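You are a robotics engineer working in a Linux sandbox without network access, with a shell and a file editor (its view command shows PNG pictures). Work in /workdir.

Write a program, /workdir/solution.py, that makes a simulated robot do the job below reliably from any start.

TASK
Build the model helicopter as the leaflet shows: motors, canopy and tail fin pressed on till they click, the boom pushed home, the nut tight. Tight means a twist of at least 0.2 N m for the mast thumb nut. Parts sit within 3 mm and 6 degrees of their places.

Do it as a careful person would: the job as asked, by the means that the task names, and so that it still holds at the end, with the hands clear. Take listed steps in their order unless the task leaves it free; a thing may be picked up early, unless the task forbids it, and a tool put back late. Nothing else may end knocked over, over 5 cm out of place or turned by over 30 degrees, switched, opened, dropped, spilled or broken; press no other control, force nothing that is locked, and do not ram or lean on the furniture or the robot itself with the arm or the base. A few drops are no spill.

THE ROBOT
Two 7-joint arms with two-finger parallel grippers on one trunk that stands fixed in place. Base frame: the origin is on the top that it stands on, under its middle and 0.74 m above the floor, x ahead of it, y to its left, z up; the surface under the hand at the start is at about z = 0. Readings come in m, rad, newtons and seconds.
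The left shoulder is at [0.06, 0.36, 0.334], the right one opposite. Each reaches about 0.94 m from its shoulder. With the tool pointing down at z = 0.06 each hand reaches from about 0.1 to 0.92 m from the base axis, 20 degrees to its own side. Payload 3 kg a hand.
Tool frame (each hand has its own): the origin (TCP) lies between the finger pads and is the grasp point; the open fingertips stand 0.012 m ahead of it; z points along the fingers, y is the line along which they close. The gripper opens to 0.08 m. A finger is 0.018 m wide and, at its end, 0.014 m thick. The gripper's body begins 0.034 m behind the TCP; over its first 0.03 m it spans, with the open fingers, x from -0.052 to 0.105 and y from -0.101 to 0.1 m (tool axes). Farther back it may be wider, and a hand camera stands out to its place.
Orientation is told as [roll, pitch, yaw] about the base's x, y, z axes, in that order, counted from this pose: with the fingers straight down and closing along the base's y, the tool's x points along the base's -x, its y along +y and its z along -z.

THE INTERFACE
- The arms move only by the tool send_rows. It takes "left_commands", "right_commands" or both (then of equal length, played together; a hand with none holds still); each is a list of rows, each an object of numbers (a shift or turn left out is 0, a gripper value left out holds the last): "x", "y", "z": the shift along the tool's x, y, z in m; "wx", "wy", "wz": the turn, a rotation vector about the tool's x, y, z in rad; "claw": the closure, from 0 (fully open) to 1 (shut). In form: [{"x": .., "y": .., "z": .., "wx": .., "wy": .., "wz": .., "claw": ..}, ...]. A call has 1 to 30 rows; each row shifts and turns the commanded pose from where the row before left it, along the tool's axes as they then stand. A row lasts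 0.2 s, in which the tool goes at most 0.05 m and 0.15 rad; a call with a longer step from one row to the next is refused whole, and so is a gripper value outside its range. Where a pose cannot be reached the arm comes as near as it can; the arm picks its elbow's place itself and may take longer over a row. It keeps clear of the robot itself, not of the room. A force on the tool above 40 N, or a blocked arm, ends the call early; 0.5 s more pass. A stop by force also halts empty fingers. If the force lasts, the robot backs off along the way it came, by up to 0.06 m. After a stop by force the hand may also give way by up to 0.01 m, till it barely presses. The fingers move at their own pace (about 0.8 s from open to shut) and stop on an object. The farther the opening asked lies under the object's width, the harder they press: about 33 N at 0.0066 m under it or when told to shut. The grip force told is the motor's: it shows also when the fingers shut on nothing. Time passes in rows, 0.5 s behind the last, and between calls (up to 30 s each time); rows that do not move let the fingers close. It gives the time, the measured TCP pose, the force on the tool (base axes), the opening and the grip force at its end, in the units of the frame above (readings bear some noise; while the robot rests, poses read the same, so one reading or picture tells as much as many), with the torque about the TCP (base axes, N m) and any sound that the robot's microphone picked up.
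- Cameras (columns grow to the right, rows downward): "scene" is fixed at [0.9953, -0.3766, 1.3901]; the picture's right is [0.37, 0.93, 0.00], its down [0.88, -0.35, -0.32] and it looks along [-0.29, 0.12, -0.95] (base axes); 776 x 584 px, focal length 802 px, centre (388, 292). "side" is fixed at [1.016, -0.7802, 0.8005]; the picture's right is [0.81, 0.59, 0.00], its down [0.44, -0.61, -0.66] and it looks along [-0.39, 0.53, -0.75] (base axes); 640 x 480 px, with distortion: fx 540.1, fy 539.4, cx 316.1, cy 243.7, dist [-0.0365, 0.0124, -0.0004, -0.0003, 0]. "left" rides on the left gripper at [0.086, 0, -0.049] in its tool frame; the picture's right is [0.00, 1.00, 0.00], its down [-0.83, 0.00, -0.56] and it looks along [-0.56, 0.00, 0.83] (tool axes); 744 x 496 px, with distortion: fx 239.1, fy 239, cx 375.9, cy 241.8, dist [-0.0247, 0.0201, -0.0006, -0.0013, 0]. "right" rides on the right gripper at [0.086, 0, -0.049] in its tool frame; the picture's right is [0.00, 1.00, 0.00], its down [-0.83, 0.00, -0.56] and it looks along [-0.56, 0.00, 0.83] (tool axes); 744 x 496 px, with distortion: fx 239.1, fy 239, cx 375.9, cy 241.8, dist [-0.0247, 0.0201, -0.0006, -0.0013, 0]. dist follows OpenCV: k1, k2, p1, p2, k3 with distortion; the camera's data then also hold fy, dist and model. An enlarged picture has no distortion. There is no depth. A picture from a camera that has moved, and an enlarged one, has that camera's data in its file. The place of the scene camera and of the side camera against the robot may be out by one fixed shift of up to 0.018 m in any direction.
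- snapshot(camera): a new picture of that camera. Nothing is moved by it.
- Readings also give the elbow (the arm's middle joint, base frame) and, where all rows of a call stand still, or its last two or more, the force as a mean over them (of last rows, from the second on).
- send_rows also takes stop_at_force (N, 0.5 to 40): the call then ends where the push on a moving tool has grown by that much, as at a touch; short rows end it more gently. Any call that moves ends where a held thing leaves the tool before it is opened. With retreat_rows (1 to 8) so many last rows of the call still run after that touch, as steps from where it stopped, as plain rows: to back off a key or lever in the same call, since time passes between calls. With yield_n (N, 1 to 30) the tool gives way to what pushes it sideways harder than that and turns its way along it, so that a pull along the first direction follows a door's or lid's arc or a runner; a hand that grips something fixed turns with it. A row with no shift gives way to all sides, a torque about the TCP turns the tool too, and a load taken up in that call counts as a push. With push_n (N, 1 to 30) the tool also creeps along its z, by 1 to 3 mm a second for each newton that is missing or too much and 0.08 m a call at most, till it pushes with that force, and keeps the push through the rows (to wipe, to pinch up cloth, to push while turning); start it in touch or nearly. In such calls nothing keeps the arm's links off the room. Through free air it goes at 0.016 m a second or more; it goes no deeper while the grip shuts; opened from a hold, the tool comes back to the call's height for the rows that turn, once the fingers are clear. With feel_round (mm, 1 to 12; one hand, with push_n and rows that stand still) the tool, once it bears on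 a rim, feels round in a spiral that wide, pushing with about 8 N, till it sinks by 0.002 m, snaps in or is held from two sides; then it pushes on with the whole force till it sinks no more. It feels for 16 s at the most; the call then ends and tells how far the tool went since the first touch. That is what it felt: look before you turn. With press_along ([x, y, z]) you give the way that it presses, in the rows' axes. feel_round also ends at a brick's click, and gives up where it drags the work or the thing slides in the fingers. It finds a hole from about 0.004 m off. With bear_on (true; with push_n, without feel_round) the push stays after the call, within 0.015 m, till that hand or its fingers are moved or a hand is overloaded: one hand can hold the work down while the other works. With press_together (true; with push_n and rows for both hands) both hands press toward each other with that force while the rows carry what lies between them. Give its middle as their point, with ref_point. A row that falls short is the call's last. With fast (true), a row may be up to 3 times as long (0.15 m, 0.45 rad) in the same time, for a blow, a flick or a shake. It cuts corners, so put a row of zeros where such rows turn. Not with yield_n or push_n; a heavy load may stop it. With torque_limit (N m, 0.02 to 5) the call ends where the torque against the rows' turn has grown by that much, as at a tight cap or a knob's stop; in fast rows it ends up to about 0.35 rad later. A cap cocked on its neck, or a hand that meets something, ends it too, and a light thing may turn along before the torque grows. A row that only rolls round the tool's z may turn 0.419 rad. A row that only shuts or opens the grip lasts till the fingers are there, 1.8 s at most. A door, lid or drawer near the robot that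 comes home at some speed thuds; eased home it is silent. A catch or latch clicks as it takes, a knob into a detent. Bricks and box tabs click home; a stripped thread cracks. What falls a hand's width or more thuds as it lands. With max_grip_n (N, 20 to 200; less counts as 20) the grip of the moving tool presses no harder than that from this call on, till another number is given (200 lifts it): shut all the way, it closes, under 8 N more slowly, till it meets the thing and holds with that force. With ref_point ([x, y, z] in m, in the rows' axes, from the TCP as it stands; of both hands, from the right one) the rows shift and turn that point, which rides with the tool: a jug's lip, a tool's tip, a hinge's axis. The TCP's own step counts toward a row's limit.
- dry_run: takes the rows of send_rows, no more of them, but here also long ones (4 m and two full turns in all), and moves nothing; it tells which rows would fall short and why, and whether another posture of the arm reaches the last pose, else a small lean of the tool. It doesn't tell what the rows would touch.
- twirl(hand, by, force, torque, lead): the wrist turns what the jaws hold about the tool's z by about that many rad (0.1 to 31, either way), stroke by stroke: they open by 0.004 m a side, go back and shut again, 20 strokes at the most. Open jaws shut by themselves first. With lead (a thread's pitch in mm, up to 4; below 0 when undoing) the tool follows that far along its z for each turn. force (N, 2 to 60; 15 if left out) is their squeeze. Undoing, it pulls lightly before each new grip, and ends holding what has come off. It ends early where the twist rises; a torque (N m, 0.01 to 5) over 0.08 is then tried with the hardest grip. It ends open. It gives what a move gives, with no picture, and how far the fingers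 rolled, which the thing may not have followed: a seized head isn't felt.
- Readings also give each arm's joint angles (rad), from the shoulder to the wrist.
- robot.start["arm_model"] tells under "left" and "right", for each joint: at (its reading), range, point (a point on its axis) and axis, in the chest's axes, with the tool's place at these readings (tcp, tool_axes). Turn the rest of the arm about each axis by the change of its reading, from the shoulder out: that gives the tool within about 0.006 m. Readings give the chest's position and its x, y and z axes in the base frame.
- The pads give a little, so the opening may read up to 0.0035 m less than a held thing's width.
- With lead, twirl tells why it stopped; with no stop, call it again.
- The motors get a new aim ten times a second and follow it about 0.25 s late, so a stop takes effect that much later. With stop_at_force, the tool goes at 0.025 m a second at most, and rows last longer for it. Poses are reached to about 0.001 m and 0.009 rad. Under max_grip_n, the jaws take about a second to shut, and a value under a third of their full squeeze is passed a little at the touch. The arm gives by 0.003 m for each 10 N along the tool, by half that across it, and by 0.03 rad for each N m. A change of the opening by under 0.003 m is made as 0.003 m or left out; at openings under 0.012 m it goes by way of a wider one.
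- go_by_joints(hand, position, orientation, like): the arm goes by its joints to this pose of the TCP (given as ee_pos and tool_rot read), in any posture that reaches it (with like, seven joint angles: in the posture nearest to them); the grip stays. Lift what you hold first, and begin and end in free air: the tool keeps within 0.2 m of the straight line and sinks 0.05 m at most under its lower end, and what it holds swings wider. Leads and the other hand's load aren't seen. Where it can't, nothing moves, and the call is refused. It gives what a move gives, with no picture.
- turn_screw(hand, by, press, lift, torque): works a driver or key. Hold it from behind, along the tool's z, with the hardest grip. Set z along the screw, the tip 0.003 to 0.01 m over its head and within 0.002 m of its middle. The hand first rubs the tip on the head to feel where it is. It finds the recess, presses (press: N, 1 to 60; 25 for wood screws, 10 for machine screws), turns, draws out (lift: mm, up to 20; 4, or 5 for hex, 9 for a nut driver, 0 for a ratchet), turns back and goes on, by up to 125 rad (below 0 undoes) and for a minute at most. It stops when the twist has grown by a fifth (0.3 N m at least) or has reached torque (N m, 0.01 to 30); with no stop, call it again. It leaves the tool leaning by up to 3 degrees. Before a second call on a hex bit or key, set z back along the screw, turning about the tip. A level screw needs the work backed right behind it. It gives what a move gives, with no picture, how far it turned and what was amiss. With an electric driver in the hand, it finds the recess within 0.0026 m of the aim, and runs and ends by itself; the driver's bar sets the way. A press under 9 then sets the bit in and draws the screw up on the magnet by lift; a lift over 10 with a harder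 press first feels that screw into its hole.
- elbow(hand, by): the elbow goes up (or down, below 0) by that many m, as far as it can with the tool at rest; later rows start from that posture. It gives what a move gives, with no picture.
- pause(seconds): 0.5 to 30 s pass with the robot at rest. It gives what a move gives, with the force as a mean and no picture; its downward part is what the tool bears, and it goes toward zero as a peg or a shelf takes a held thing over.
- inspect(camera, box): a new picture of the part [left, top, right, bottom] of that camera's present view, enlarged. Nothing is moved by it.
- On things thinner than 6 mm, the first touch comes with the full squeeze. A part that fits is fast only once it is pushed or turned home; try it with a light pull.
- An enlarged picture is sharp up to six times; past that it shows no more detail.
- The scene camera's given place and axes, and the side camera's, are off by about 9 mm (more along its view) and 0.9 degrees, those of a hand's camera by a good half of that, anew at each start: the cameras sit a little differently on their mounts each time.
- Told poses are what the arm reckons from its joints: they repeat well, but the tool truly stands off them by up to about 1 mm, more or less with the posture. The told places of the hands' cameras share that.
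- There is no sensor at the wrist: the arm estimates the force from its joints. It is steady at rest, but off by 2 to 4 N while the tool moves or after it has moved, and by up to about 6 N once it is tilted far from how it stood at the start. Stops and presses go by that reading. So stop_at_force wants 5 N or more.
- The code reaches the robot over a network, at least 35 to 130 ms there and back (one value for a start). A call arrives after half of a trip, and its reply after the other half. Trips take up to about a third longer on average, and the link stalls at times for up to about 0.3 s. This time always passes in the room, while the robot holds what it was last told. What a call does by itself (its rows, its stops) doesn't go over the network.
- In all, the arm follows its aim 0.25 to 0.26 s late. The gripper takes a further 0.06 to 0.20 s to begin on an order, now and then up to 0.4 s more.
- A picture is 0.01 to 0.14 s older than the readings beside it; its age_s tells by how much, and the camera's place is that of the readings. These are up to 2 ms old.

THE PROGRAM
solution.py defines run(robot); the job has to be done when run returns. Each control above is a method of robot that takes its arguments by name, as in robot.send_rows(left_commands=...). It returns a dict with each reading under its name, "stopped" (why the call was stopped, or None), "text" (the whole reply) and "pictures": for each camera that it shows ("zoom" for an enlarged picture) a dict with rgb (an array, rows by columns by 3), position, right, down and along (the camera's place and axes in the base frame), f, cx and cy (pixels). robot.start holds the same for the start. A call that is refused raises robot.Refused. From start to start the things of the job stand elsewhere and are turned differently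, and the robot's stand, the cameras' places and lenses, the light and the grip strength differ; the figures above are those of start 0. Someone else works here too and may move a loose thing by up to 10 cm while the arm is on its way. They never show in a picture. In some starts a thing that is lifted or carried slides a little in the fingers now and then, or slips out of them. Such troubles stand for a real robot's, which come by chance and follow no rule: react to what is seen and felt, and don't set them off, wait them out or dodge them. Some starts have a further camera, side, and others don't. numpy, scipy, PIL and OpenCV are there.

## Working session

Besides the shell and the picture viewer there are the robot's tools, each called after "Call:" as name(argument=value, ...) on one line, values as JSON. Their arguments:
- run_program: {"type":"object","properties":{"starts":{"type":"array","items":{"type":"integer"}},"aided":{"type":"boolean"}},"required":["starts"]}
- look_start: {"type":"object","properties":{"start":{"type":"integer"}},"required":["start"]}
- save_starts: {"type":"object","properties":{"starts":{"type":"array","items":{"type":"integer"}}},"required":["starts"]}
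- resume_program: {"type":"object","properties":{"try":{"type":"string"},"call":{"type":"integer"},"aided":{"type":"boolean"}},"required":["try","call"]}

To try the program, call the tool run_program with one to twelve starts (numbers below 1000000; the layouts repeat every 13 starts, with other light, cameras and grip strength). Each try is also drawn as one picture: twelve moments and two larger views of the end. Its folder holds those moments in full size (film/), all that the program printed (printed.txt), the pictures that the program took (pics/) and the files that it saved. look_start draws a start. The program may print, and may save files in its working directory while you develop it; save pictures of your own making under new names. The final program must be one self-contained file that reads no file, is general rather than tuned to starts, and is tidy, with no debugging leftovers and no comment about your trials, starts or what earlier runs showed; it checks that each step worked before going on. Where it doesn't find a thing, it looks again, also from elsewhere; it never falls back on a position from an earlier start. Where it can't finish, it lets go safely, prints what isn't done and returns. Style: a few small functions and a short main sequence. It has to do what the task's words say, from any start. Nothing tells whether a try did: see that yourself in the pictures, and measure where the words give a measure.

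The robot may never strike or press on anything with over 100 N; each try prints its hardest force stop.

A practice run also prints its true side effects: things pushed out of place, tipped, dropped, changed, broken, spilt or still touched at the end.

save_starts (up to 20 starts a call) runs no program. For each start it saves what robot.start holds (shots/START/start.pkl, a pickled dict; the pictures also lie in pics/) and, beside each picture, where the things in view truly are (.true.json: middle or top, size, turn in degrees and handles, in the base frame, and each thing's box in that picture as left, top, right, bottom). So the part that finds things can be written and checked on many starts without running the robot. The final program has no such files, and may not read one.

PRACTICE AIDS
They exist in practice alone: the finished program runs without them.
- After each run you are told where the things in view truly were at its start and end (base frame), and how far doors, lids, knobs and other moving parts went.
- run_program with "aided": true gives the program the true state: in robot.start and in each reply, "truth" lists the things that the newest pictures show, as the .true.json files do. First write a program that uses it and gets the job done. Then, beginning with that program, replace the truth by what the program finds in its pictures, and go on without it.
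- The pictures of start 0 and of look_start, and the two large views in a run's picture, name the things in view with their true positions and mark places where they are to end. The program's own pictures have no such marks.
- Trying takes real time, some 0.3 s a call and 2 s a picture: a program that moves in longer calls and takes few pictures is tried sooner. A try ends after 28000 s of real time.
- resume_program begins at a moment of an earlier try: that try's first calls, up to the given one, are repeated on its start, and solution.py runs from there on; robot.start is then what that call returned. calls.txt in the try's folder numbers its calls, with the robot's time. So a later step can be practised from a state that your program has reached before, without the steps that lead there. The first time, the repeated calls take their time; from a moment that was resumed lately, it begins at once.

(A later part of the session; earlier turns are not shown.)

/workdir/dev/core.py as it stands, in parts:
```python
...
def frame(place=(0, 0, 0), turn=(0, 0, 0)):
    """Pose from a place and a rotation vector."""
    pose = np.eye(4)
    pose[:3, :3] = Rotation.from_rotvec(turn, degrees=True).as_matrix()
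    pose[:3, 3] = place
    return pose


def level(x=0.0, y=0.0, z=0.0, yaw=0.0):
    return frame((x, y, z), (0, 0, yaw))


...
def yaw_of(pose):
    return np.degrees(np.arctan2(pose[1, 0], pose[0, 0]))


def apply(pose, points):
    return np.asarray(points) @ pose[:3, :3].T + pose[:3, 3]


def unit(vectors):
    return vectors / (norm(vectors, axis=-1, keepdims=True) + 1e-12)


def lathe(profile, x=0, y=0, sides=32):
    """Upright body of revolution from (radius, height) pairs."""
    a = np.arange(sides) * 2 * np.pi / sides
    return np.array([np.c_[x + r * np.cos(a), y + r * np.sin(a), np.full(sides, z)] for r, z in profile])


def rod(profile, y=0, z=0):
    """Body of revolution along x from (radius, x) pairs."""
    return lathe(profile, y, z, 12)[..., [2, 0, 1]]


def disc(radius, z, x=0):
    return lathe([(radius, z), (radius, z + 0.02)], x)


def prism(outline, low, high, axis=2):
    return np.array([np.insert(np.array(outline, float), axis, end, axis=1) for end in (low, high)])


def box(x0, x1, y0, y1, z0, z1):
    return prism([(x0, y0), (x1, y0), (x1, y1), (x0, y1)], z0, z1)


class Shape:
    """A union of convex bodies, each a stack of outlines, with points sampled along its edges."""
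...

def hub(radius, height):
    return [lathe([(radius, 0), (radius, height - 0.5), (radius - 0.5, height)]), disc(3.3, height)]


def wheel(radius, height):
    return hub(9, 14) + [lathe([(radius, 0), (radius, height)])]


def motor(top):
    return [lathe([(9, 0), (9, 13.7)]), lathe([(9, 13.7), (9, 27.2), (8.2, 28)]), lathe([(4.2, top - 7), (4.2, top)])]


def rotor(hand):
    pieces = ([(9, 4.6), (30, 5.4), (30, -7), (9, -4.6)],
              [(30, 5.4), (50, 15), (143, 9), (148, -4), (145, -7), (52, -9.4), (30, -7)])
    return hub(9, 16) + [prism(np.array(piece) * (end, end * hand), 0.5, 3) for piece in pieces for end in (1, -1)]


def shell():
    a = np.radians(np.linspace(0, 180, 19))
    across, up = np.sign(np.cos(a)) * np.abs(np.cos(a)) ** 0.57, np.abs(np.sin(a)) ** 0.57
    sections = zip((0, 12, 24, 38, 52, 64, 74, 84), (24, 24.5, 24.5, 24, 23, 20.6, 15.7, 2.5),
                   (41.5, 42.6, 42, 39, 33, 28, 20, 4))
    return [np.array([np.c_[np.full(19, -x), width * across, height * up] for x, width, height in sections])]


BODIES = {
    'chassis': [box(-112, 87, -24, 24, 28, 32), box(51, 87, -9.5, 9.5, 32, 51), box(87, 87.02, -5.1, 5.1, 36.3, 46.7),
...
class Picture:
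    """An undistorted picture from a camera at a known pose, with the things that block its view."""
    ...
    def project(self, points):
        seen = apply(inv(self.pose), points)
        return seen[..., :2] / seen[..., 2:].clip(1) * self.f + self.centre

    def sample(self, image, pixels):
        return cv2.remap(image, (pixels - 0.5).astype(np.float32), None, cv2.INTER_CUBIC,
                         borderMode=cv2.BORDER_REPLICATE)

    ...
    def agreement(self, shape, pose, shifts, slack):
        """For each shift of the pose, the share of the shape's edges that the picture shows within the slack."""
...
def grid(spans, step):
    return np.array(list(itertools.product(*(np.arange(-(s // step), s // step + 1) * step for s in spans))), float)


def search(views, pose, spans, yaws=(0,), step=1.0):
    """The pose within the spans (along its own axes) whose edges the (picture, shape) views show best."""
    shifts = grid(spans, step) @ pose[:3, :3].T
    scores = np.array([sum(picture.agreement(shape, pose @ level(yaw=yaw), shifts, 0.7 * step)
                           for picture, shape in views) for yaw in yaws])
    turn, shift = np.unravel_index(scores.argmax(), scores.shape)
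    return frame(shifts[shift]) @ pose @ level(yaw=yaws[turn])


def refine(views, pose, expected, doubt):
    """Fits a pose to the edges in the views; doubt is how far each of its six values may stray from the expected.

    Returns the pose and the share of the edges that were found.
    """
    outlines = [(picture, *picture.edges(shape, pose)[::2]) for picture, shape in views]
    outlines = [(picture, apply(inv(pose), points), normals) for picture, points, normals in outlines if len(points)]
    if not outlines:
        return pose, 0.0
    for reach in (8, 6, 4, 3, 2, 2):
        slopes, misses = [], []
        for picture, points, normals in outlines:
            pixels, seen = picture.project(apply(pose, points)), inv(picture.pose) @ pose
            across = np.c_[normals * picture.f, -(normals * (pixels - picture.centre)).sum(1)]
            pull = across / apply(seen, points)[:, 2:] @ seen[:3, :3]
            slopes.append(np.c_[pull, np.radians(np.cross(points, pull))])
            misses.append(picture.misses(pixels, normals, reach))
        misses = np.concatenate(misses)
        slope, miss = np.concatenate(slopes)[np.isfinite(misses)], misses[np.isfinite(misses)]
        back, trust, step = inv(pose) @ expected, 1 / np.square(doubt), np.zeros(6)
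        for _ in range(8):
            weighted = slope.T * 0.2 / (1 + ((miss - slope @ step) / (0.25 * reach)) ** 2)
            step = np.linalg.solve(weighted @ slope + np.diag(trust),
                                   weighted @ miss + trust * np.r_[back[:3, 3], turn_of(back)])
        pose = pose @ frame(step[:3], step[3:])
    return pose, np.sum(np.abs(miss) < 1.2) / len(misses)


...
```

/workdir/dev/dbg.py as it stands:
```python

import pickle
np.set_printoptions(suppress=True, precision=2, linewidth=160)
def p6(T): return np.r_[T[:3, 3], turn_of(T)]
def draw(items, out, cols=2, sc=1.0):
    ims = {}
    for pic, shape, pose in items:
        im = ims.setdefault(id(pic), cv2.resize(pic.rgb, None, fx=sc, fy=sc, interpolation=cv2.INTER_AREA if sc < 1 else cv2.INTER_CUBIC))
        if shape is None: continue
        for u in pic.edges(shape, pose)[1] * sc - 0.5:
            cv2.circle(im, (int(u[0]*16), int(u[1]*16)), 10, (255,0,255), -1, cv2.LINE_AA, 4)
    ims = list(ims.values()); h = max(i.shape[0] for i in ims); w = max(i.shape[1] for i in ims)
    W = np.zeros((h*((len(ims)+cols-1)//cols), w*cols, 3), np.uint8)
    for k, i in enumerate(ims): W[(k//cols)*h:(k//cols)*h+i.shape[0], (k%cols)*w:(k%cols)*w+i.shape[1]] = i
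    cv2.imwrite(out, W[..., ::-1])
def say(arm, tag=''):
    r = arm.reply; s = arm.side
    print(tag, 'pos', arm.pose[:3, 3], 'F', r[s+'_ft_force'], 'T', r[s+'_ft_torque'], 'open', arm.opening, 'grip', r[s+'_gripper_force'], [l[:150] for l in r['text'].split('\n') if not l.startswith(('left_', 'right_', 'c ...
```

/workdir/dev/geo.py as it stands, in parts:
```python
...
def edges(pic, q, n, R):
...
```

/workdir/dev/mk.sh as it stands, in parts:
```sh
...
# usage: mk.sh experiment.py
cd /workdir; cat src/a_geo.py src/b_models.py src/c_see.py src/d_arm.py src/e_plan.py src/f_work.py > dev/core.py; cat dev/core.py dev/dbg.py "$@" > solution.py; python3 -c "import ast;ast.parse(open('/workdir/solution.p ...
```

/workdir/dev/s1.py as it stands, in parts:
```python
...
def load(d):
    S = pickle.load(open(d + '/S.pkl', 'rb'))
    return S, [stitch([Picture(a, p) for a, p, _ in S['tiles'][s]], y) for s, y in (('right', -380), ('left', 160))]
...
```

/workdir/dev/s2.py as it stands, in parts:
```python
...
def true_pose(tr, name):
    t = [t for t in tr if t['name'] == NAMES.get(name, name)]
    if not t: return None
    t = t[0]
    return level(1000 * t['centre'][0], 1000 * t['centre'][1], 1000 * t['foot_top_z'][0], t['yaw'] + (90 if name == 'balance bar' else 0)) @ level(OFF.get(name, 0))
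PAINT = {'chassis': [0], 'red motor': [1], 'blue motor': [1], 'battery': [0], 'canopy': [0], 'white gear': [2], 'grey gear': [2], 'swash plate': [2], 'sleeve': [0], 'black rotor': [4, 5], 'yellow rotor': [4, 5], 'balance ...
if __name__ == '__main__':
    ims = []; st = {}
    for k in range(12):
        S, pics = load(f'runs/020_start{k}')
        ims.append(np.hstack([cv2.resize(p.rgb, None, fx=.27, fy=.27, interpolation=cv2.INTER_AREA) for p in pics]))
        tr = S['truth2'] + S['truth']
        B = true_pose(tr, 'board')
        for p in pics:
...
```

View /workdir/m.png

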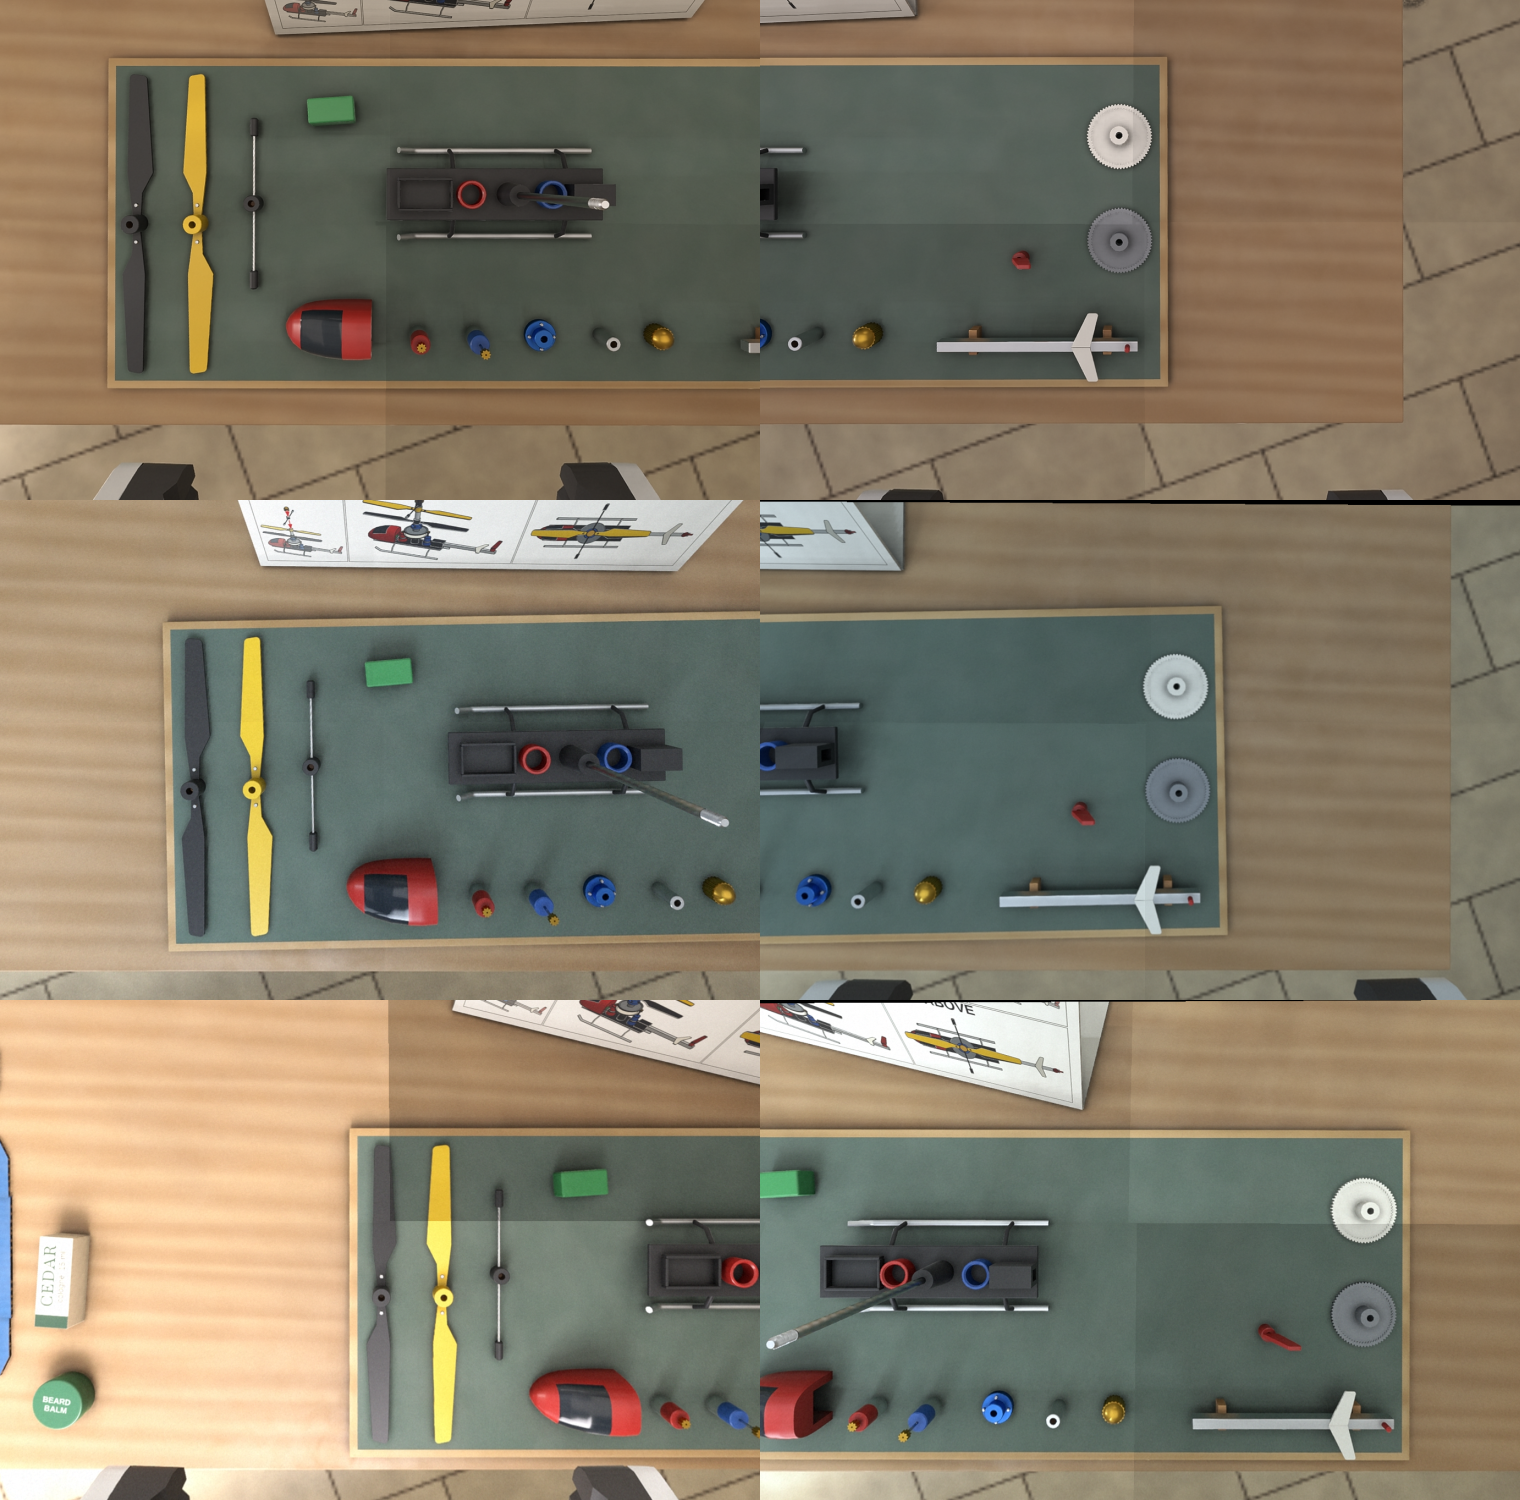

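```bash
cd /workdir; python3 dev/s2.py
```

```text
Traceback (most recent call last):
  File "/workdir/dev/s2.py", line 19, in <module>
    px = p.project(apply(B, grid((390, 140, 0), 10))); px = px[((px > 0) & (px < p.size - 1)).all(1)].astype(int)
                   ~~~~~^^^^^^^^^^^^^^^^^^^^^^^^^^^^
  File "/workdir/dev/core.py", line 39, in apply
    return np.asarray(points) @ pose[:3, :3].T + pose[:3, 3]
                                ~~~~^^^^^^^^
TypeError: 'NoneType' object is not subscriptable
```

```bash
cd /workdir; python3 - <<'EOF'
s=open('dev/s2.py').read()
s=s.replace("B = true_pose(tr, 'board')","B = true_pose(tr, 'chassis') @ level(30, -30)")
open('dev/s2.py','w').write(s)
EOF
python3 dev/s2.py
```

```text
mat [[80, 86, 74], [86, 95, 88], [89, 93, 81], [93, 97, 85], [90, 98, 84], [90, 100, 87], [92, 117, 111], [100, 109, 97], [82, 97, 92], [73, 92, 90], [91, 96, 82], [81, 90, 79], [94, 106, 96], [88, 103, 96], [84, 94, 82], [79, 90, 78], [86, 93, 82], [90, 104, 97], [84, 92, 78], [102, 107, 91], [75, 85, 80], [83, 99, 97], [82, 90, 80], [87, 96, 83]]
chassis        med [-0.49  0.12  0.09] min [-0.55  0.09  0.05] max [-0.42  0.14  0.1 ] p15 [-0.62  0.09  0.06] p85 [-0.4   0.14  0.11]
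red motor      med [-0.15  0.89  0.02] min [-0.39  0.79 -0.01] max [-0.04  1.08  0.04] p15 [-0.68  0.44 -0.66] p85 [0.06 1.08 0.06]
blue motor     med [ 0.01 -0.18  0.56] min [-0.16 -0.27  0.53] max [ 0.08 -0.13  0.61] p15 [-0.51 -0.32  0.52] p85 [ 0.07 -0.14  0.61]
battery        med [ 0.14 -0.42 -0.31] min [ 0.07 -0.54 -0.36] max [ 0.23 -0.34 -0.27] p15 [ 0.08 -0.49 -0.35] p85 [ 0.2  -0.37 -0.28]
canopy         med [-0.38  0.08  0.14] min [-0.56  0.05  0.12] max [-0.16  0.11  0.16] p15 [-0.64  0.01  0.05] p85 [0.13 1.02 0.19]
swash plate    med [-0.03 -0.52  0.65] min [-0.33 -0.56  0.6 ] max [ 0.12 -0.47  0.69] p15 [-0.42 -0.59  0.58] p85 [ 0.18 -0.37  0.73]
sleeve         med [0.75 0.11 0.09] min [-0.3   0.08  0.01] max [0.89 0.13 0.11] p15 [0.54 0.09 0.07] p85 [0.85 0.12 0.1 ]
black rotor    med [-0.26  0.11  0.11] min [-0.29  0.1   0.1 ] max [-0.12  0.12  0.12] p15 [-0.34  0.09  0.08] p85 [-0.19  0.13  0.12]
yellow rotor   med [ 0.43  0.28 -0.82] min [ 0.39  0.12 -0.9 ] max [ 0.54  0.3  -0.63] p15 [ 0.38  0.25 -0.94] p85 [ 0.5   0.29 -0.7 ]
balance bar    med [-0.35  0.11  0.09] min [-0.44  0.09  0.09] max [-0.3   0.12  0.12] p15 [-0.7   0.09  0.07] p85 [-0.24  0.13  0.12]
nut            med [-0.06  0.36 -0.85] min [-0.22  0.34 -0.9 ] max [ 0.06  0.37 -0.82] p15 [-0.42  0.32 -0.95] p85 [ 0.35  0.4  -0.77]
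white gear     med [0.77 0.13 0.04] min [0.73 0.12 0.02] max [0.8  0.15 0.05] p15 [0.74 0.13 0.03] p85 [0.79 0.14 0.05]
grey gear      med [0.29 0.1  0.1 ] min [0.26 0.09 0.09] max [0.32 0.11 0.11] p15 [0.27 0.09 0.09] p85 [0.32 0.11 0.11]
boom           med [0.76 0.11 0.08] min [0.48 0.07 0.06] max [0.85 0.13 0.1 ] p15 [-0.3   0.1  -0.13] p85 [0.84 0.24 0.1 ]
fin            med [-0.57  1.03 -0.01] min [-0.73  0.95 -0.03] max [-0.45  1.13 -0.  ] p15 [-0.79  0.84 -0.05] p85 [-0.23  1.16  0.05]
```

```bash
cd /workdir
cat dev/show.py; python3 - <<'EOF'
import pickle
for r in ('003','004','005'):
    D=pickle.load(open(f'runs/{r}_start3/D.pkl','rb')); print(r, list(D.keys()))
EOF
ls runs/01[0-5]*/log.pkl; sed -n 1,200p dev/geo.py | grep -n "^def \|^class "
```

```text
import sys,pickle
from PIL import Image, ImageDraw
D=pickle.load(open(sys.argv[1],'rb')); cols=int(sys.argv[2]); sc=float(sys.argv[3]); names=sys.argv[4:]
ims=[Image.fromarray(D[n]['rgb']) for n in names]
w=int(max(i.width for i in ims)*sc); h=int(max(i.height for i in ims)*sc)
W=Image.new('RGB',(w*cols,h*((len(ims)+cols-1)//cols)))
for k,i in enumerate(ims):
    W.paste(i.resize((int(i.width*sc),int(i.height*sc)),Image.LANCZOS),((k%cols)*w,(k//cols)*h))
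    ImageDraw.Draw(W).text(((k%cols)*w+3,(k//cols)*h+3),names[k],fill='yellow')
W.save('/workdir/m.png')
003 ['sc', 'sd', 'c0', 'c0_0', 'c0_1', 'c0_2', 'c1', 'c1_0', 'c1_1', 'c1_2', 'c2', 'c2_0', 'c2_1', 'c2_2', 'c3', 'c3_0', 'c3_1', 'c3_2', 'g1', 'g2', 'g3', 'g4', 'g5']
004 ['k0', 'k1', 'k2', 'k3', 'k4', 'k5', 'k6', 'k7', 'k8', 'k9', 'k10', 'f_right_80_-1', 'f_right_80_1', 'f_right_40_-1', 'f_right_40_1', 'f_right_10_0', 'red_a', 'red_b', 'blue_a', 'blue_b', 'swash_a', 'swash_b', 'sleeve_a', 'sleeve_b', 'nut_a', 'nut_b', 'canopy_a', 'canopy_b', 'canopy_c', 'battery_a', 'battery_b', 'bar_a', 'bar_a_0', 'bar_b', 'bar_b_0', 'yellow_a', 'yellow_a_0', 'yellow_b', 'yellow_b_0', 'black_a', 'black_a_0', 'black_b', 'black_b_0', 'f_left_80_-1', 'f_left_80_1', 'f_left_40_-1', 'f_left_40_1', 'f_left_10_0', 'l0', 'l1', 'l2', 'l3', 'l4', 'l5', 'l6', 'l7', 'white_a', 'white_b', 'white_c', 'grey_a', 'grey_b', 'grey_c', 'fin_a', 'fin_b', 'fin_c', 'boom_a', 'boom_a_0', 'boom_a_1', 'boom_b', 'boom_b_0', 'boom_b_1', 'boom_c', 'boom_c_0', 'boom_c_1']
005 ['tray', 'tray_0', 'tray2', 'tray2_0', 'leaf', 'leaf_0', 'sock', 'sock_0', 'sock2', 'h0', 'h1', 'h2', 'h3', 'h4']
runs/012_start3/log.pkl
runs/013_start3/log.pkl
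runs/014_start3/log.pkl
runs/015_start3/log.pkl
6:def frame(p=(0,0,0), w=(0,0,0)):
8:def app(T, P): return np.asarray(P) @ T[:3,:3].T + T[:3,3]
10:def unit(v): return v / (np.linalg.norm(v, axis=-1, keepdims=True) + 1e-12)
11:def camT(pic):
13:def toolT(pic):
15:def px(pic, C, P):
17:def ray(pic, C, uv):
19:def onplane(pic, C, uv, z, ax=2):
21:def tri(obs):
27:def lathe(prof, x=0, y=0, n=32):
30:def prism(poly, lo, hi, ax=2):
33:def box(x0,x1,y0,y1,z0,z1): return prism([(x0,y0),(x1,y0),(x1,y1),(x0,y1)], z0, z1)
34:def disc(r, z, x=0, y=0): return lathe([(r, z), (r, z+0.02)], x, y)
35:def rod(prof, y=0, z=0): return lathe(prof, y, z, 16)[..., [2,0,1]]
36:class Shape:
69:def edges(pic, q, n, R):
82:def bundle(p, free, scene, Rs=(12,8,5,3,2), verbose=True):
117:def overlay(items, out='/workdir/m.png', cols=2, sc=1.0):
128:def mm(v6): return frame(np.array(v6[:3])/1000, np.radians(v6[3:6]))
```

```bash
cd /workdir; python3 dev/show.py runs/004_start3/D.pkl 3 0.66 swash_a swash_b battery_a battery_b yellow_a_0 black_b_0 fin_a fin_b nut_a; sed -n 66,130p dev/geo.py
```

```text
        i = i[~s.hides(s.P[i], eye)]
        for sh, T in others: i = i[~sh.hides(app(T, s.P[i]), app(T, eye))]
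        return i
def edges(pic, q, n, R):
    if 'img' not in pic: pic['img'] = cv2.GaussianBlur(np.sqrt(pic['rgb'].astype(np.float32)+10), (0,0), 0.8)
    s = np.arange(-R-2, R+2.1, 0.5); t = np.c_[-n[:,1], n[:,0]]
    prof = sum(cv2.remap(pic['img'], (q[:,None] + s[:,None]*n[:,None] + k*t[:,None] - 0.5).astype(np.float32), None, cv2.INTER_CUBIC, borderMode=cv2.BORDER_REPLICATE) for k in (-1.5,0,1.5))/3
    g = np.linalg.norm(prof[:,4:] - prof[:,:-4], axis=2); s = s[2:-2]
    peak = (g[:,1:-1] >= g[:,:-2]) & (g[:,1:-1] > g[:,2:])
    sc = peak * np.sqrt(g[:,1:-1]) * np.exp(-0.5*(s[1:-1]/(0.7*R))**2)
    k = sc.argmax(1) + 1; i = np.arange(len(q))
    a, b, c = g[i,k-1], g[i,k], g[i,k+1]
    d = s[k] + 0.25*(a-c)/np.minimum(a-2*b+c, -1e-6)
    H, W = pic['rgb'].shape[:2]
    ok = (sc.max(1) > 0) & (b > 0.35) & (q > 4).all(1) & (q < [W-4, H-4]).all(1)
    return d, ok, b
def bundle(p, free, scene, Rs=(12,8,5,3,2), verbose=True):
    """scene(p)-> list of (pic, C, lofts-key, lofts, T)"""
    keys = free
    def pack(): return np.concatenate([np.atleast_1d(p[k]).astype(float) for k in keys])
    def unpack(x):
        j = 0
        for k in keys:
            n = np.size(p[k]); p[k] = x[j:j+n].copy() if np.ndim(p[k]) else float(x[j]); j += n
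    for R in Rs:
        M = []; cnt = {}; sh = {}
        for pic, C, key, lofts, T in scene(p):
            if key not in sh: sh[key] = Shape(lofts); cnt[key] = sh[key].counts
            S = sh[key]; i = S.visible(app(inv(T), C[:3,3]))
            q = px(pic, C, app(T, S.P[i])); H, W = pic['rgb'].shape[:2]
            ins = (q > 4).all(1) & (q < [W-4, H-4]).all(1); i = i[ins]; q = q[ins]
            if len(i) == 0: M.append((i, q, q)); continue
            t = unit(px(pic, C, app(T, S.P[i] + 1e-4*S.tan[i])) - q); n = np.c_[-t[:,1], t[:,0]]
            d, ok, g = edges(pic, q, n, R)
            M.append((i[ok], (q + d[:,None]*n)[ok], n[ok]))
        x0 = pack()
        def res(x):
            unpack(x); out = []; sh = {}
            for (pic, C, key, lofts, T), (i, m, n) in zip(scene(p), M):
                if key not in sh: sh[key] = Shape(lofts, cnt[key])
                out.append(((px(pic, C, app(T, sh[key].P[i])) - m) * n).sum(1))
            return np.concatenate(out + [(x - x0)*0.3])
        x = x0.copy()
        r = res(x); J = np.array([(res(x + 1e-3*e) - r)/1e-3 for e in np.eye(len(x))]).T
        dx = np.zeros(len(x))
        for it in range(10):
            rr = r + J @ dx; w = 1/(1 + (rr/(0.25*R))**2); w[-len(x):] = 1
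            dx = np.linalg.solve(J.T @ (J*w[:,None]), -J.T @ (w*r))
        r = res(x + dx)
    if verbose: print('n', len(r), 'median', np.median(np.abs(r)).round(3), {k: np.round(p[k], 2).tolist() for k in keys})
    return r
def overlay(items, out='/workdir/m.png', cols=2, sc=1.0):
    ims = {}
    for pic, C, key, lofts, T in items:
        im = ims.setdefault(id(pic), cv2.resize(pic['rgb'], None, fx=sc, fy=sc, interpolation=cv2.INTER_AREA if sc < 1 else cv2.INTER_CUBIC))
        S = Shape(lofts); i = S.visible(app(inv(T), C[:3,3]))
        for u in px(pic, C, app(T, S.P[i])) * sc - 0.5:
            if np.abs(u).max() < 5000: cv2.circle(im, (int(u[0]*16), int(u[1]*16)), 10, (255,0,255), -1, cv2.LINE_AA, 4)
    ims = list(ims.values()); h = max(i.shape[0] for i in ims); w = max(i.shape[1] for i in ims)
    W = np.zeros((h*((len(ims)+cols-1)//cols), w*cols, 3), np.uint8)
    for k, i in enumerate(ims): W[(k//cols)*h:(k//cols)*h+i.shape[0], (k%cols)*w:(k%cols)*w+i.shape[1]] = i
    cv2.imwrite(out, W[..., ::-1])
def mm(v6): return frame(np.array(v6[:3])/1000, np.radians(v6[3:6]))
```

View /workdir/m.png

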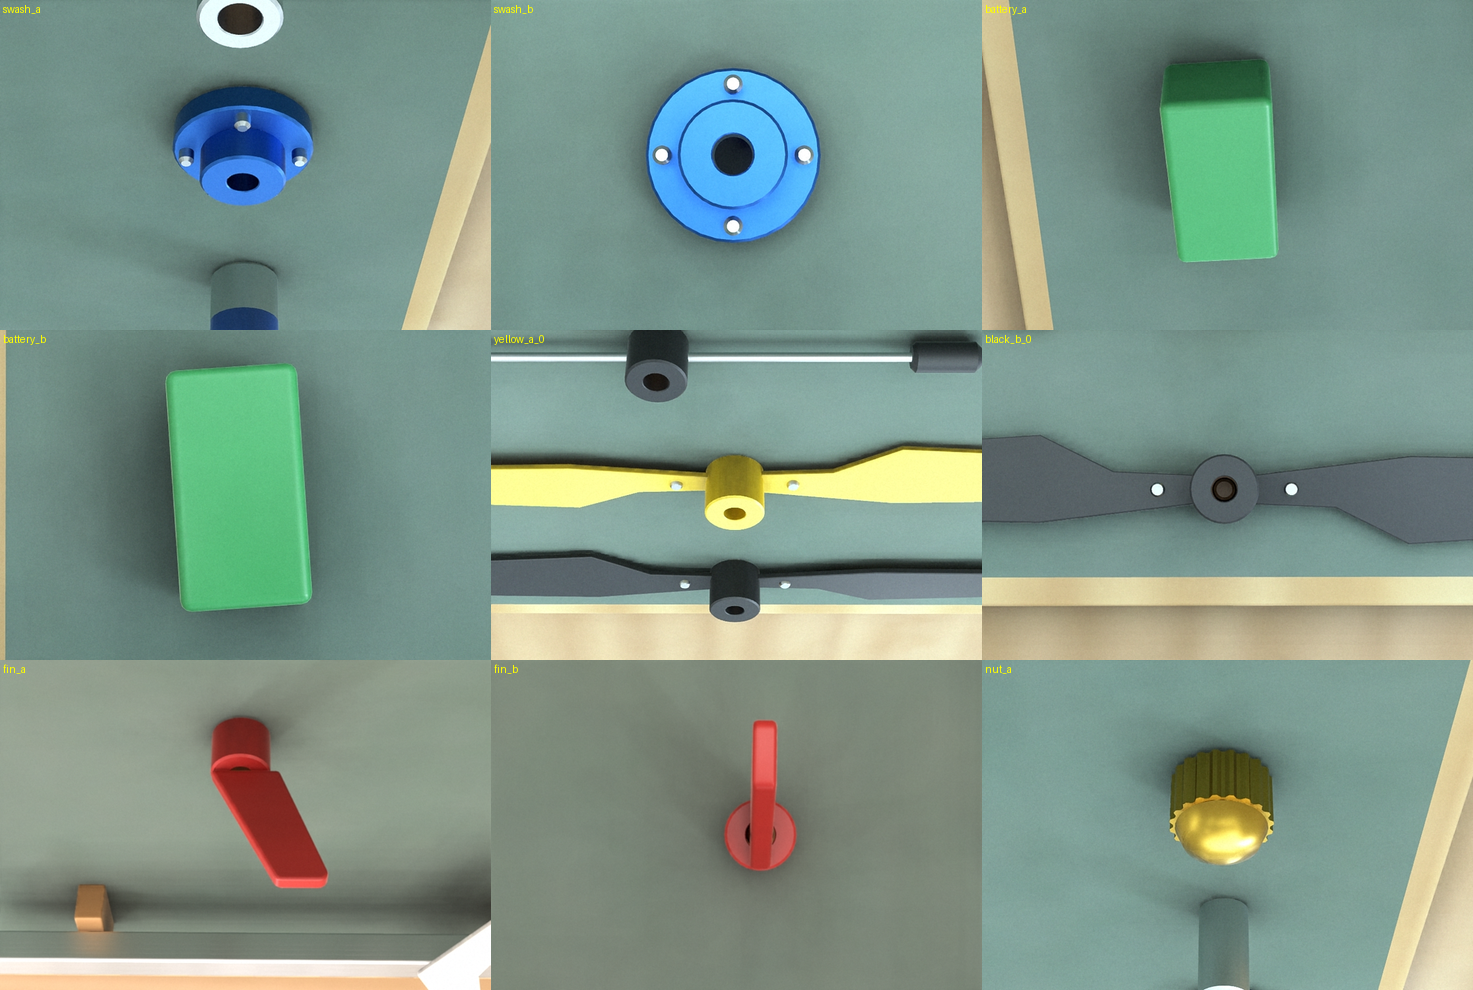

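```bash
cd /workdir; mkdir -p old; cp -r src old/src2; cp dev/core.py old/core2.py
python3 - <<'EOF'
s=open('src/b_models.py').read()
head=s[:s.index("BODIES = {")]
head=head.replace('''def hub(radius, height):
    return [lathe([(radius, 0), (radius, height - 0.5), (radius - 0.5, height)]), disc(3.3, height)]


def wheel(radius, height):
    return hub(9, 14) + [lathe([(radius, 0), (radius, height)])]


def motor(top):
    return [lathe([(9, 0), (9, 13.7)]), lathe([(9, 13.7), (9, 27.2), (8.2, 28)]), lathe([(4.2, top - 7), (4.2, top)])]


def rotor(hand):
    pieces = ([(9, 4.6), (30, 5.4), (30, -7), (9, -4.6)],
              [(30, 5.4), (50, 15), (143, 9), (148, -4), (145, -7), (52, -9.4), (30, -7)])
    return hub(9, 16) + [prism(np.array(piece) * (end, end * hand), 0.5, 3) for piece in pieces for end in (1, -1)]
''','''# Colours against the mat's, as logarithms of brightness, red over green and blue over green.
BLACK, GREY, WHITE, GREEN = (-0.38, 0.11, 0.1), (0.29, 0.1, 0.1), (0.77, 0.12, 0.07), (0.14, -0.42, -0.31)
RED, BLUE, YELLOW, BRASS = (-0.3, 0.95, 0.02), (-0.05, -0.35, 0.6), (0.43, 0.27, -0.8), (-0.06, 0.36, -0.85)


class Part(Shape):
    """A shape with a colour on some of its bodies; it looks the same again after a turn by period (0 if round)."""

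    def __init__(self, colour, period, painted, plain=(), stands=(0,)):
        super().__init__([*painted, *plain])
        self.colour, self.period, self.painted, self.stands = np.array(colour), period, painted, stands
        self.radius = norm(self.points[:, :2], axis=1).max()


def hub(radius, height):
    return [lathe([(radius, 0), (radius, height - 0.5), (radius - 0.5, height)]), disc(3.3, height)]


def wheel(colour, radius, height):
    return Part(colour, 0, [lathe([(radius, 0), (radius, height)])], hub(9, 14))


def motor(colour, top):
    return Part(colour, 0, [lathe([(9, 13.7), (9, 27.2), (8.2, 28)])],
                [lathe([(9, 0), (9, 13.7)]), lathe([(4.2, top - 7), (4.2, top)])])


def rotor(colour, hand):
    pieces = ([(9, 4.6), (30, 5.4), (30, -7), (9, -4.6)],
              [(30, 5.4), (50, 15), (143, 9), (148, -4), (145, -7), (52, -9.4), (30, -7)])
    blades = [prism(np.array(piece) * (end, end * hand), 0.5, 3) for piece in pieces for end in (1, -1)]
    return Part(colour, 180, blades, hub(9, 16))
''')
tail='''PARTS = {
    'chassis': Part(BLACK, 360, [box(-112, 87, -24, 24, 28, 32)], [
        box(51, 87, -9.5, 9.5, 32, 51), box(87, 87.02, -5.1, 5.1, 36.3, 46.7),
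        lathe([(11, 32), (9, 62)]), lathe([(3, 62), (3, 188), (2, 189)]),
        box(-101.9, -99.7, -15.1, 15.1, 32, 38), box(-54.3, -52.1, -15.1, 15.1, 32, 38),
        box(-101.9, -52.1, -15.1, -12.9, 32, 38), box(-101.9, -52.1, 12.9, 15.1, 32, 38),
        *(lathe([(12.5, 32), (12.5, 44)], x) for x in (-36, 36)), *(disc(10.5, 44, x) for x in (-36, 36)),
        *(rod([(2.6, -80), (2.6, 90)], y, 2.6) for y in (-42, 42))]),
    'black rotor': rotor(BLACK, -1), 'yellow rotor': rotor(YELLOW, 1),
    'boom': Part(WHITE, 360, [box(0, 190, -4.9, 4.9, 0, 9.6), *(
        prism([(127, 0), (145, 0), (153, 32 * end), (143, 32 * end)], 9.6, 11.6) for end in (1, -1))],
        [lathe([(2.5, 9.6), (2.5, 17), (1.5, 18)], 180)], stands=(12, 0)),
    'canopy': Part(RED, 360, shell()),
    'white gear': wheel(WHITE, 31, 4), 'grey gear': wheel(GREY, 31, 4),
    'balance bar': Part(BLACK, 180, [
        hub(8, 14)[0], *(rod([(4, 66 * end), (4, 82 * end), (2, 84 * end)], 0, 4) for end in (1, -1))],
        [disc(3.3, 14), rod([(1.2, -66), (1.2, 66)], 0, 4)]),
    'battery': Part(GREEN, 180, [
        np.array([box(c - 22, 22 - c, c - 12, 12 - c, z, z)[0] for c, z in ((0, 0), (0, 19), (1, 20))])]),
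    'swash plate': wheel(BLUE, 15, 6), 'blue motor': motor(BLUE, 48), 'red motor': motor(RED, 35),
    'nut': Part(BRASS, 0, [lathe([(11, 0), (11, 12.5)])],
                [lathe([(9.8, 12.5), (9.2, 15.1), (7.5, 17.3), (4.9, 19), (1.7, 19.9)])]),
    'fin': Part(RED, 360, [lathe([(7, 0), (7, 11)]), prism([(-7, 11), (8.5, 11), (19, 42), (8, 42)], -1.8, 1.8, 1)]),
    'sleeve': Part(WHITE, 0, [disc(6, 26)], hub(6.5, 26)),
}
MAT = 9
BOARD = Shape([box(-165 + rim, 165 - rim, -420 + rim, 420 - rim, 0, 0.02) for rim in (0, 8)], 4)
'''
open('src/b_models.py','w').write(head+tail)

s=open('src/c_see.py').read()
i=s.index("def search("); j=s.index("def refine(")
s=s[:i]+'''def search(views, pose, spans, turns=((0, 0, 0),), step=1.0):
    """The pose within the spans and turns (in its own axes) whose edges the (picture, shape) views show best.

    Returns the pose and how well the edges agree, from 0 to 1.
    """
    shifts = grid(spans, step) @ pose[:3, :3].T
    scores = np.array([np.mean([picture.agreement(shape, pose @ frame(turn=turn), shifts, 0.7 * step)
                                for picture, shape in views], axis=0) for turn in turns])
    turn, shift = np.unravel_index(scores.argmax(), scores.shape)
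    return frame(shifts[shift]) @ pose @ frame(turn=turns[turn]), scores.max()


'''+s[j:].rstrip('\n')+'''


class TopView(Picture):
    """Pictures from one place, joined into one that shows an area of the table from straight above."""

    def __init__(self, tiles, corner, size, scale=0.55):
        eye = tiles[0].pose[:3, 3]
        x, y = np.mgrid[scale / 2:size[0]:scale, scale / 2:size[1]:scale]
        ground = np.dstack([corner[0] + x, corner[1] + y, np.full_like(x, MAT)])
        rgb = np.zeros(ground.shape)
        for tile in tiles:
            pixels = tile.project(ground)
            colours, inside = tile.sample(tile.rgb, pixels) + 0.5, ((pixels > 1) & (pixels < tile.size - 1)).all(2)
            both = inside & rgb.any(2)
            rgb[inside] = colours[inside] * (np.median(rgb[both] / colours[both], axis=0) if both.any() else 1)
        cy, cx = (eye[:2] - corner) / scale
        super().__init__(dict(rgb=rgb, f=(eye[2] - MAT) / scale, cx=cx, cy=cy), level(*eye, 90) @ frame(turn=(180, 0, 0)))

    def at(self, image, points):
        column, row = np.moveaxis(self.project(points).clip(0, self.size - 1).astype(int), -1, 0)
        return image[row, column]

    def balance(self, mat):
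        """Tells each pixel's colour against that at the given points of the mat."""
        logs = np.log(cv2.GaussianBlur(self.rgb, (0, 0), 1) + 8)
        pixels = self.project(mat)
        logs -= np.median(self.at(logs, mat[((pixels > 0) & (pixels < self.size)).all(1)]), axis=0)
        self.tones = np.dstack([logs.mean(2), logs[..., 0] - logs[..., 1], logs[..., 2] - logs[..., 1]])
        self.unclaimed = np.pad(np.ones(self.size[::-1] - 2), 1)

    def claim(self, shape, pose):
        """Takes a thing that has been found out of the further search."""
        for body in shape.bodies:
            outline = cv2.convexHull(self.project(apply(pose, body.reshape(-1, 3))).astype(np.int32))
            cv2.fillConvexPoly(self.unclaimed, outline, 0)

    def candidates(self, part, rest, places):
        """The few poses at which the part's colour best fills its outline, each with that merit."""
        spread = 0.04 + 0.3 * norm(part.colour[1:])
        like = np.exp(-0.5 * np.square((self.tones - part.colour) / (0.33, spread, spread)).sum(2)) * self.unclaimed
        paint = Shape([apply(rest, body) for body in part.painted])
        some = np.random.default_rng(0).choice(len(paint.points), 60)
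        points, outward = paint.points[some], unit(paint.faces[some].sum(1) * (1, 1, 0))
        places = places[self.at(cv2.dilate(like, np.ones((41, 41))), places + points.mean(0)) > 0.5]
        yaws = np.linspace(0, part.period, int(np.radians(part.period) * part.radius / 5) + 1, endpoint=False)
        merits = np.zeros((len(yaws), len(places)))
        for merit, yaw in zip(merits, yaws):
            for offset, weight in ((-2, 1), (5, -0.5)):
                samples = apply(level(yaw=yaw), points - points.mean(0) + offset * outward) + points.mean(0) * (0, 0, 1)
                merit += weight * self.at(like, places[:, None] + samples).mean(1)
        for _ in range(6 if len(places) else 0):
            turn, place = np.unravel_index(merits.argmax(), merits.shape)
            yield level(*places[place], yaws[turn]) @ frame(points.mean(0) * (-1, -1, 0)) @ rest, merits.max()
            merits[np.ix_(np.cos(np.radians(yaws - yaws[turn])) > 0.7, norm(places - places[place], axis=1) < 12)] = -1
'''
open('src/c_see.py','w').write(s)
EOF
sed -i 's/places = places\[self.at(cv2.dilate(like, np.ones((41, 41))), places + points.mean(0)) > 0.5\]/places = places[self.at(cv2.dilate(like, np.ones((41, 41))), places + points.mean(0) * (0, 0, 1)) > 0.5]/' src/c_see.py
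cat > dev/s3.py <<'EOF'
import sys, time, pickle
exec(''.join(open(f'src/{f}.py').read() for f in ('a_geo', 'b_models', 'c_see')))
np.set_printoptions(suppress=True, precision=2, linewidth=160)
src = open('dev/s2.py').read(); exec(src[src.index('NAMES'):src.index('PAINT')])
def load(d):
    S = pickle.load(open(d + '/S.pkl', 'rb'))
    return S, [TopView([Picture(a, p) for a, p, _ in S['tiles'][s]], (310, y - 380), (500, 760)) for s, y in (('right', -380), ('left', 160))]
def find_board(views):
    both = [(v, BOARD) for v in views]
    pose, sc = search(both, level(560, -110, MAT), (120, 300, 0), [(0, 0, a) for a in np.arange(-12, 13, 1.)], 5)
    pose, share = refine(both, search(both, pose, (5, 5, 0), [(0, 0, a) for a in np.arange(-.6, .7, .3)])[0], pose, (9, 9, 3, .01, .01, 2))
    return pose, sc, share
def find(views, part, places):
    out = []
    for v in views:
        for z in part.stands:
            for pose, merit in v.candidates(part, level(z=z), places):
                if merit < .1: break
                st = np.degrees(2 / part.radius)
                pose, sc = search([(v, part)], pose, (6, 6, 0), [(0, 0, a * st) for a in ((-2, -1, 0, 1, 2) if part.period else (0,))], 1.0)
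                out.append((merit ** .5 * sc, merit, sc, pose))
    return sorted(out, key=lambda o: -o[0])
if __name__ == '__main__':
  for k in sys.argv[1:]:
    t = time.time(); S, views = load(f'runs/020_start{k}'); tr = S['truth2'] + S['truth']
    B, sc, share = find_board(views); print('start', k, 'board', B[:3, 3], '%.1f %.2f %.2f' % (yaw_of(B), sc, share), 'vs chassis', apply(inv(true_pose(tr, 'chassis')), B[:3, 3]), '%.1fs' % (time.time() - t))
    for v in views: v.balance(apply(B, grid((150, 400, 0), 10)))
    places = apply(level(*B[:2, 3], MAT, yaw_of(B)), grid((165, 420, 0), 3))
    for n, part in PARTS.items():
        t = time.time(); out = find(views, part, places); T = true_pose(tr, n)
        def err(p):
            d = inv(T) @ p; a = yaw_of(d); per = part.period
            return np.r_[d[:3, 3], (a + per / 2) % per - per / 2 if per else 0]
        good = lambda p: norm(err(p)[:3]) < 8 and abs(err(p)[3]) < 30
        bad = [o for o in out if not good(o[3])]
        print('  ', n.ljust(13), 'OK ' if out and good(out[0][3]) else 'BAD', out and (np.array(out[0][:3]), err(out[0][3])), 'rival', bad and (np.array(bad[0][:3]), err(bad[0][3]).round()), '%.1fs' % (time.time() - t))
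        for v in views: v.claim(part, out[0][3])
EOF
python3 dev/s3.py 0 8 | sed 's/array//g'
```

```text
start 0 board [ 532.89 -232.21    9.38] 0.1 0.87 0.81 vs chassis [ 29.79 -30.89   0.38] 5.3s
   chassis       OK  (([0.63, 0.85, 0.68]), ([ 0.19, -1.48,  0.  ,  0.  ])) rival (([0.36, 0.76, 0.41]), ([12., -1.,  0.,  0.])) 13.6s
   black rotor   OK  (([0.51, 0.7 , 0.6 ]), ([-0.98,  0.39,  0.  ,  0.  ])) rival (([0.27, 0.62, 0.34]), ([-13.,   2.,   0.,  -1.])) 7.0s
   yellow rotor  OK  (([0.57, 0.73, 0.66]), ([-0.87,  1.04,  0.  ,  0.  ])) rival (([0.3 , 0.62, 0.38]), ([-16.,   2.,   0.,   0.])) 1.3s
   boom          OK  (([0.63, 0.77, 0.72]), ([ 0.09, -1.15,  0.  ,  0.68])) rival (([0.6 , 0.74, 0.7 ]), ([ -2.,  -6., -12.,   0.])) 10.7s
   canopy        BAD (([0.16, 0.27, 0.31]), ([-23.15, -19.02,   0.  , -93.4 ])) rival (([0.16, 0.27, 0.31]), ([-23., -19.,   0., -93.])) 0.9s
   white gear    OK  (([0.61, 0.91, 0.64]), ([-0.63, -0.36,  0.  ,  0.  ])) rival (([0.07, 0.3 , 0.13]), ([-21.,  12.,   0.,   0.])) 0.2s
   grey gear     OK  (([0.59, 0.93, 0.62]), ([ 0.58, -0.36,  0.  ,  0.  ])) rival (([0.08, 0.34, 0.13]), ([16., 22.,  0.,  0.])) 0.2s
   balance bar   OK  (([0.6 , 0.68, 0.72]), ([-1.11,  0.24,  0.  ,  0.  ])) rival (([0.18, 0.37, 0.3 ]), ([ -0.,   0.,   0., -48.])) 3.6s
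   battery       OK  (([0.58, 0.79, 0.66]), ([-0.14, -1.07,  0.  ,  0.57])) rival (([0.22, 0.45, 0.33]), ([10., -1.,  0., -2.])) 0.2s
   swash plate   OK  (([0.67, 0.69, 0.8 ]), ([ 0.23, -1.25,  0.  ,  0.  ])) rival (([0.16, 0.29, 0.3 ]), ([-63.,  -7.,   0.,   0.])) 0.2s
   blue motor    OK  (([0.56, 0.67, 0.69]), ([ 0.06, -1.88,  0.  ,  0.  ])) rival (([0.04, 0.18, 0.09]), ([-14., -12.,   0.,   0.])) 0.1s
   red motor     OK  (([0.54, 0.69, 0.65]), ([ 0.06, -1.99,  0.  ,  0.  ])) rival (([0.22, 0.51, 0.31]), ([392.,  78.,   0.,   0.])) 0.2s
   nut           OK  (([0.46, 0.46, 0.67]), ([ 0.61, -1.76,  0.  ,  0.  ])) rival (([0.05, 0.16, 0.13]), ([10., -5.,  0.,  0.])) 0.1s
   fin           OK  (([0.62, 0.69, 0.75]), ([-0.14, -0.04,  0.  ,  0.  ])) rival (([0.42, 0.75, 0.48]), ([-1., -2.,  0., 54.])) 0.3s
   sleeve        OK  (([0.74, 0.64, 0.92]), ([-0.31, -0.93,  0.  ,  0.  ])) rival (([0.12, 0.14, 0.31]), ([-196.,  180.,    0.,    0.])) 0.2s
start 8 board [604.57   9.59   9.4 ] -0.1 0.95 0.76 vs chassis [ 29.59 -29.57   0.4 ] 4.7s
   chassis       OK  (([0.68, 0.79, 0.76]), ([-0.91,  0.05,  0.  ,  0.  ])) rival (([0.47, 0.66, 0.58]), ([  -1.,   -0.,    0., -180.])) 15.9s
   black rotor   OK  (([0.52, 0.61, 0.66]), ([ 1.91, -0.42,  0.  ,  0.  ])) rival (([0.28, 0.59, 0.36]), ([17., -0.,  0.,  0.])) 8.3s
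   yellow rotor  OK  (([0.69, 0.68, 0.84]), ([ 1.79, -0.79,  0.  ,  0.  ])) rival (([0.33, 0.64, 0.42]), ([18., -1.,  0.,  0.])) 1.3s
   boom          OK  (([0.64, 0.7 , 0.76]), ([ 1.48,  0.35,  0.  , -0.23])) rival (([0.48, 0.66, 0.59]), ([  7.,  -8., -12.,   1.])) 12.6s
   canopy        BAD (([0.17, 0.28, 0.33]), ([-18.17,  44.28,   0.  ,  84.57])) rival (([0.17, 0.28, 0.33]), ([-18.,  44.,   0.,  85.])) 2.6s
   white gear    OK  (([0.56, 0.86, 0.6 ]), ([0.5 , 0.43, 0.  , 0.  ])) rival (([0.08, 0.32, 0.14]), ([  0., -18.,   0.,   0.])) 0.2s
   grey gear     OK  (([0.56, 0.9 , 0.59]), ([1.29, 0.43, 0.  , 0.  ])) rival (([0.12, 0.4 , 0.19]), ([15., 14.,  0.,  0.])) 0.2s
   balance bar   OK  (([0.66, 0.66, 0.81]), ([1.31, 0.4 , 0.  , 0.  ])) rival (([0.18, 0.37, 0.3 ]), ([  1.,   1.,   0., -58.])) 3.7s
   battery       OK  (([0.49, 0.63, 0.61]), ([-0.69,  2.1 ,  0.  ,  0.57])) rival (([0.3 , 0.5 , 0.42]), ([9., 2., 0., 1.])) 0.4s
   swash plate   OK  (([0.6 , 0.53, 0.82]), ([0.56, 0.01, 0.  , 0.  ])) rival (([0.18, 0.32, 0.32]), ([-52.,  -6.,   0.,   0.])) 0.1s
   blue motor    OK  (([0.54, 0.62, 0.68]), ([0.4 , 1.66, 0.  , 0.  ])) rival (([0.24, 0.31, 0.43]), ([12., -6.,  0.,  0.])) 0.1s
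   red motor     OK  (([0.48, 0.57, 0.64]), ([0.4 , 1.77, 0.  , 0.  ])) rival (([0.19, 0.22, 0.41]), ([-10.,  -8.,   0.,   0.])) 0.2s
   nut           OK  (([0.44, 0.51, 0.62]), ([ 0.93, -0.97,  0.  ,  0.  ])) rival (([0.05, 0.1 , 0.17]), ([-458.,  268.,    0.,    0.])) 0.1s
   fin           OK  (([0.58, 0.55, 0.78]), ([0.5 , 0.15, 0.  , 0.  ])) rival (([0.36, 0.61, 0.46]), ([ -0.,   0.,   0., 123.])) 0.4s
   sleeve        OK  (([0.67, 0.74, 0.78]), ([0.03, 0.1 , 0.  , 0.  ])) rival (([0.16, 0.65, 0.2 ]), ([-214.,  -48.,    0.,    0.])) 0.2s
```

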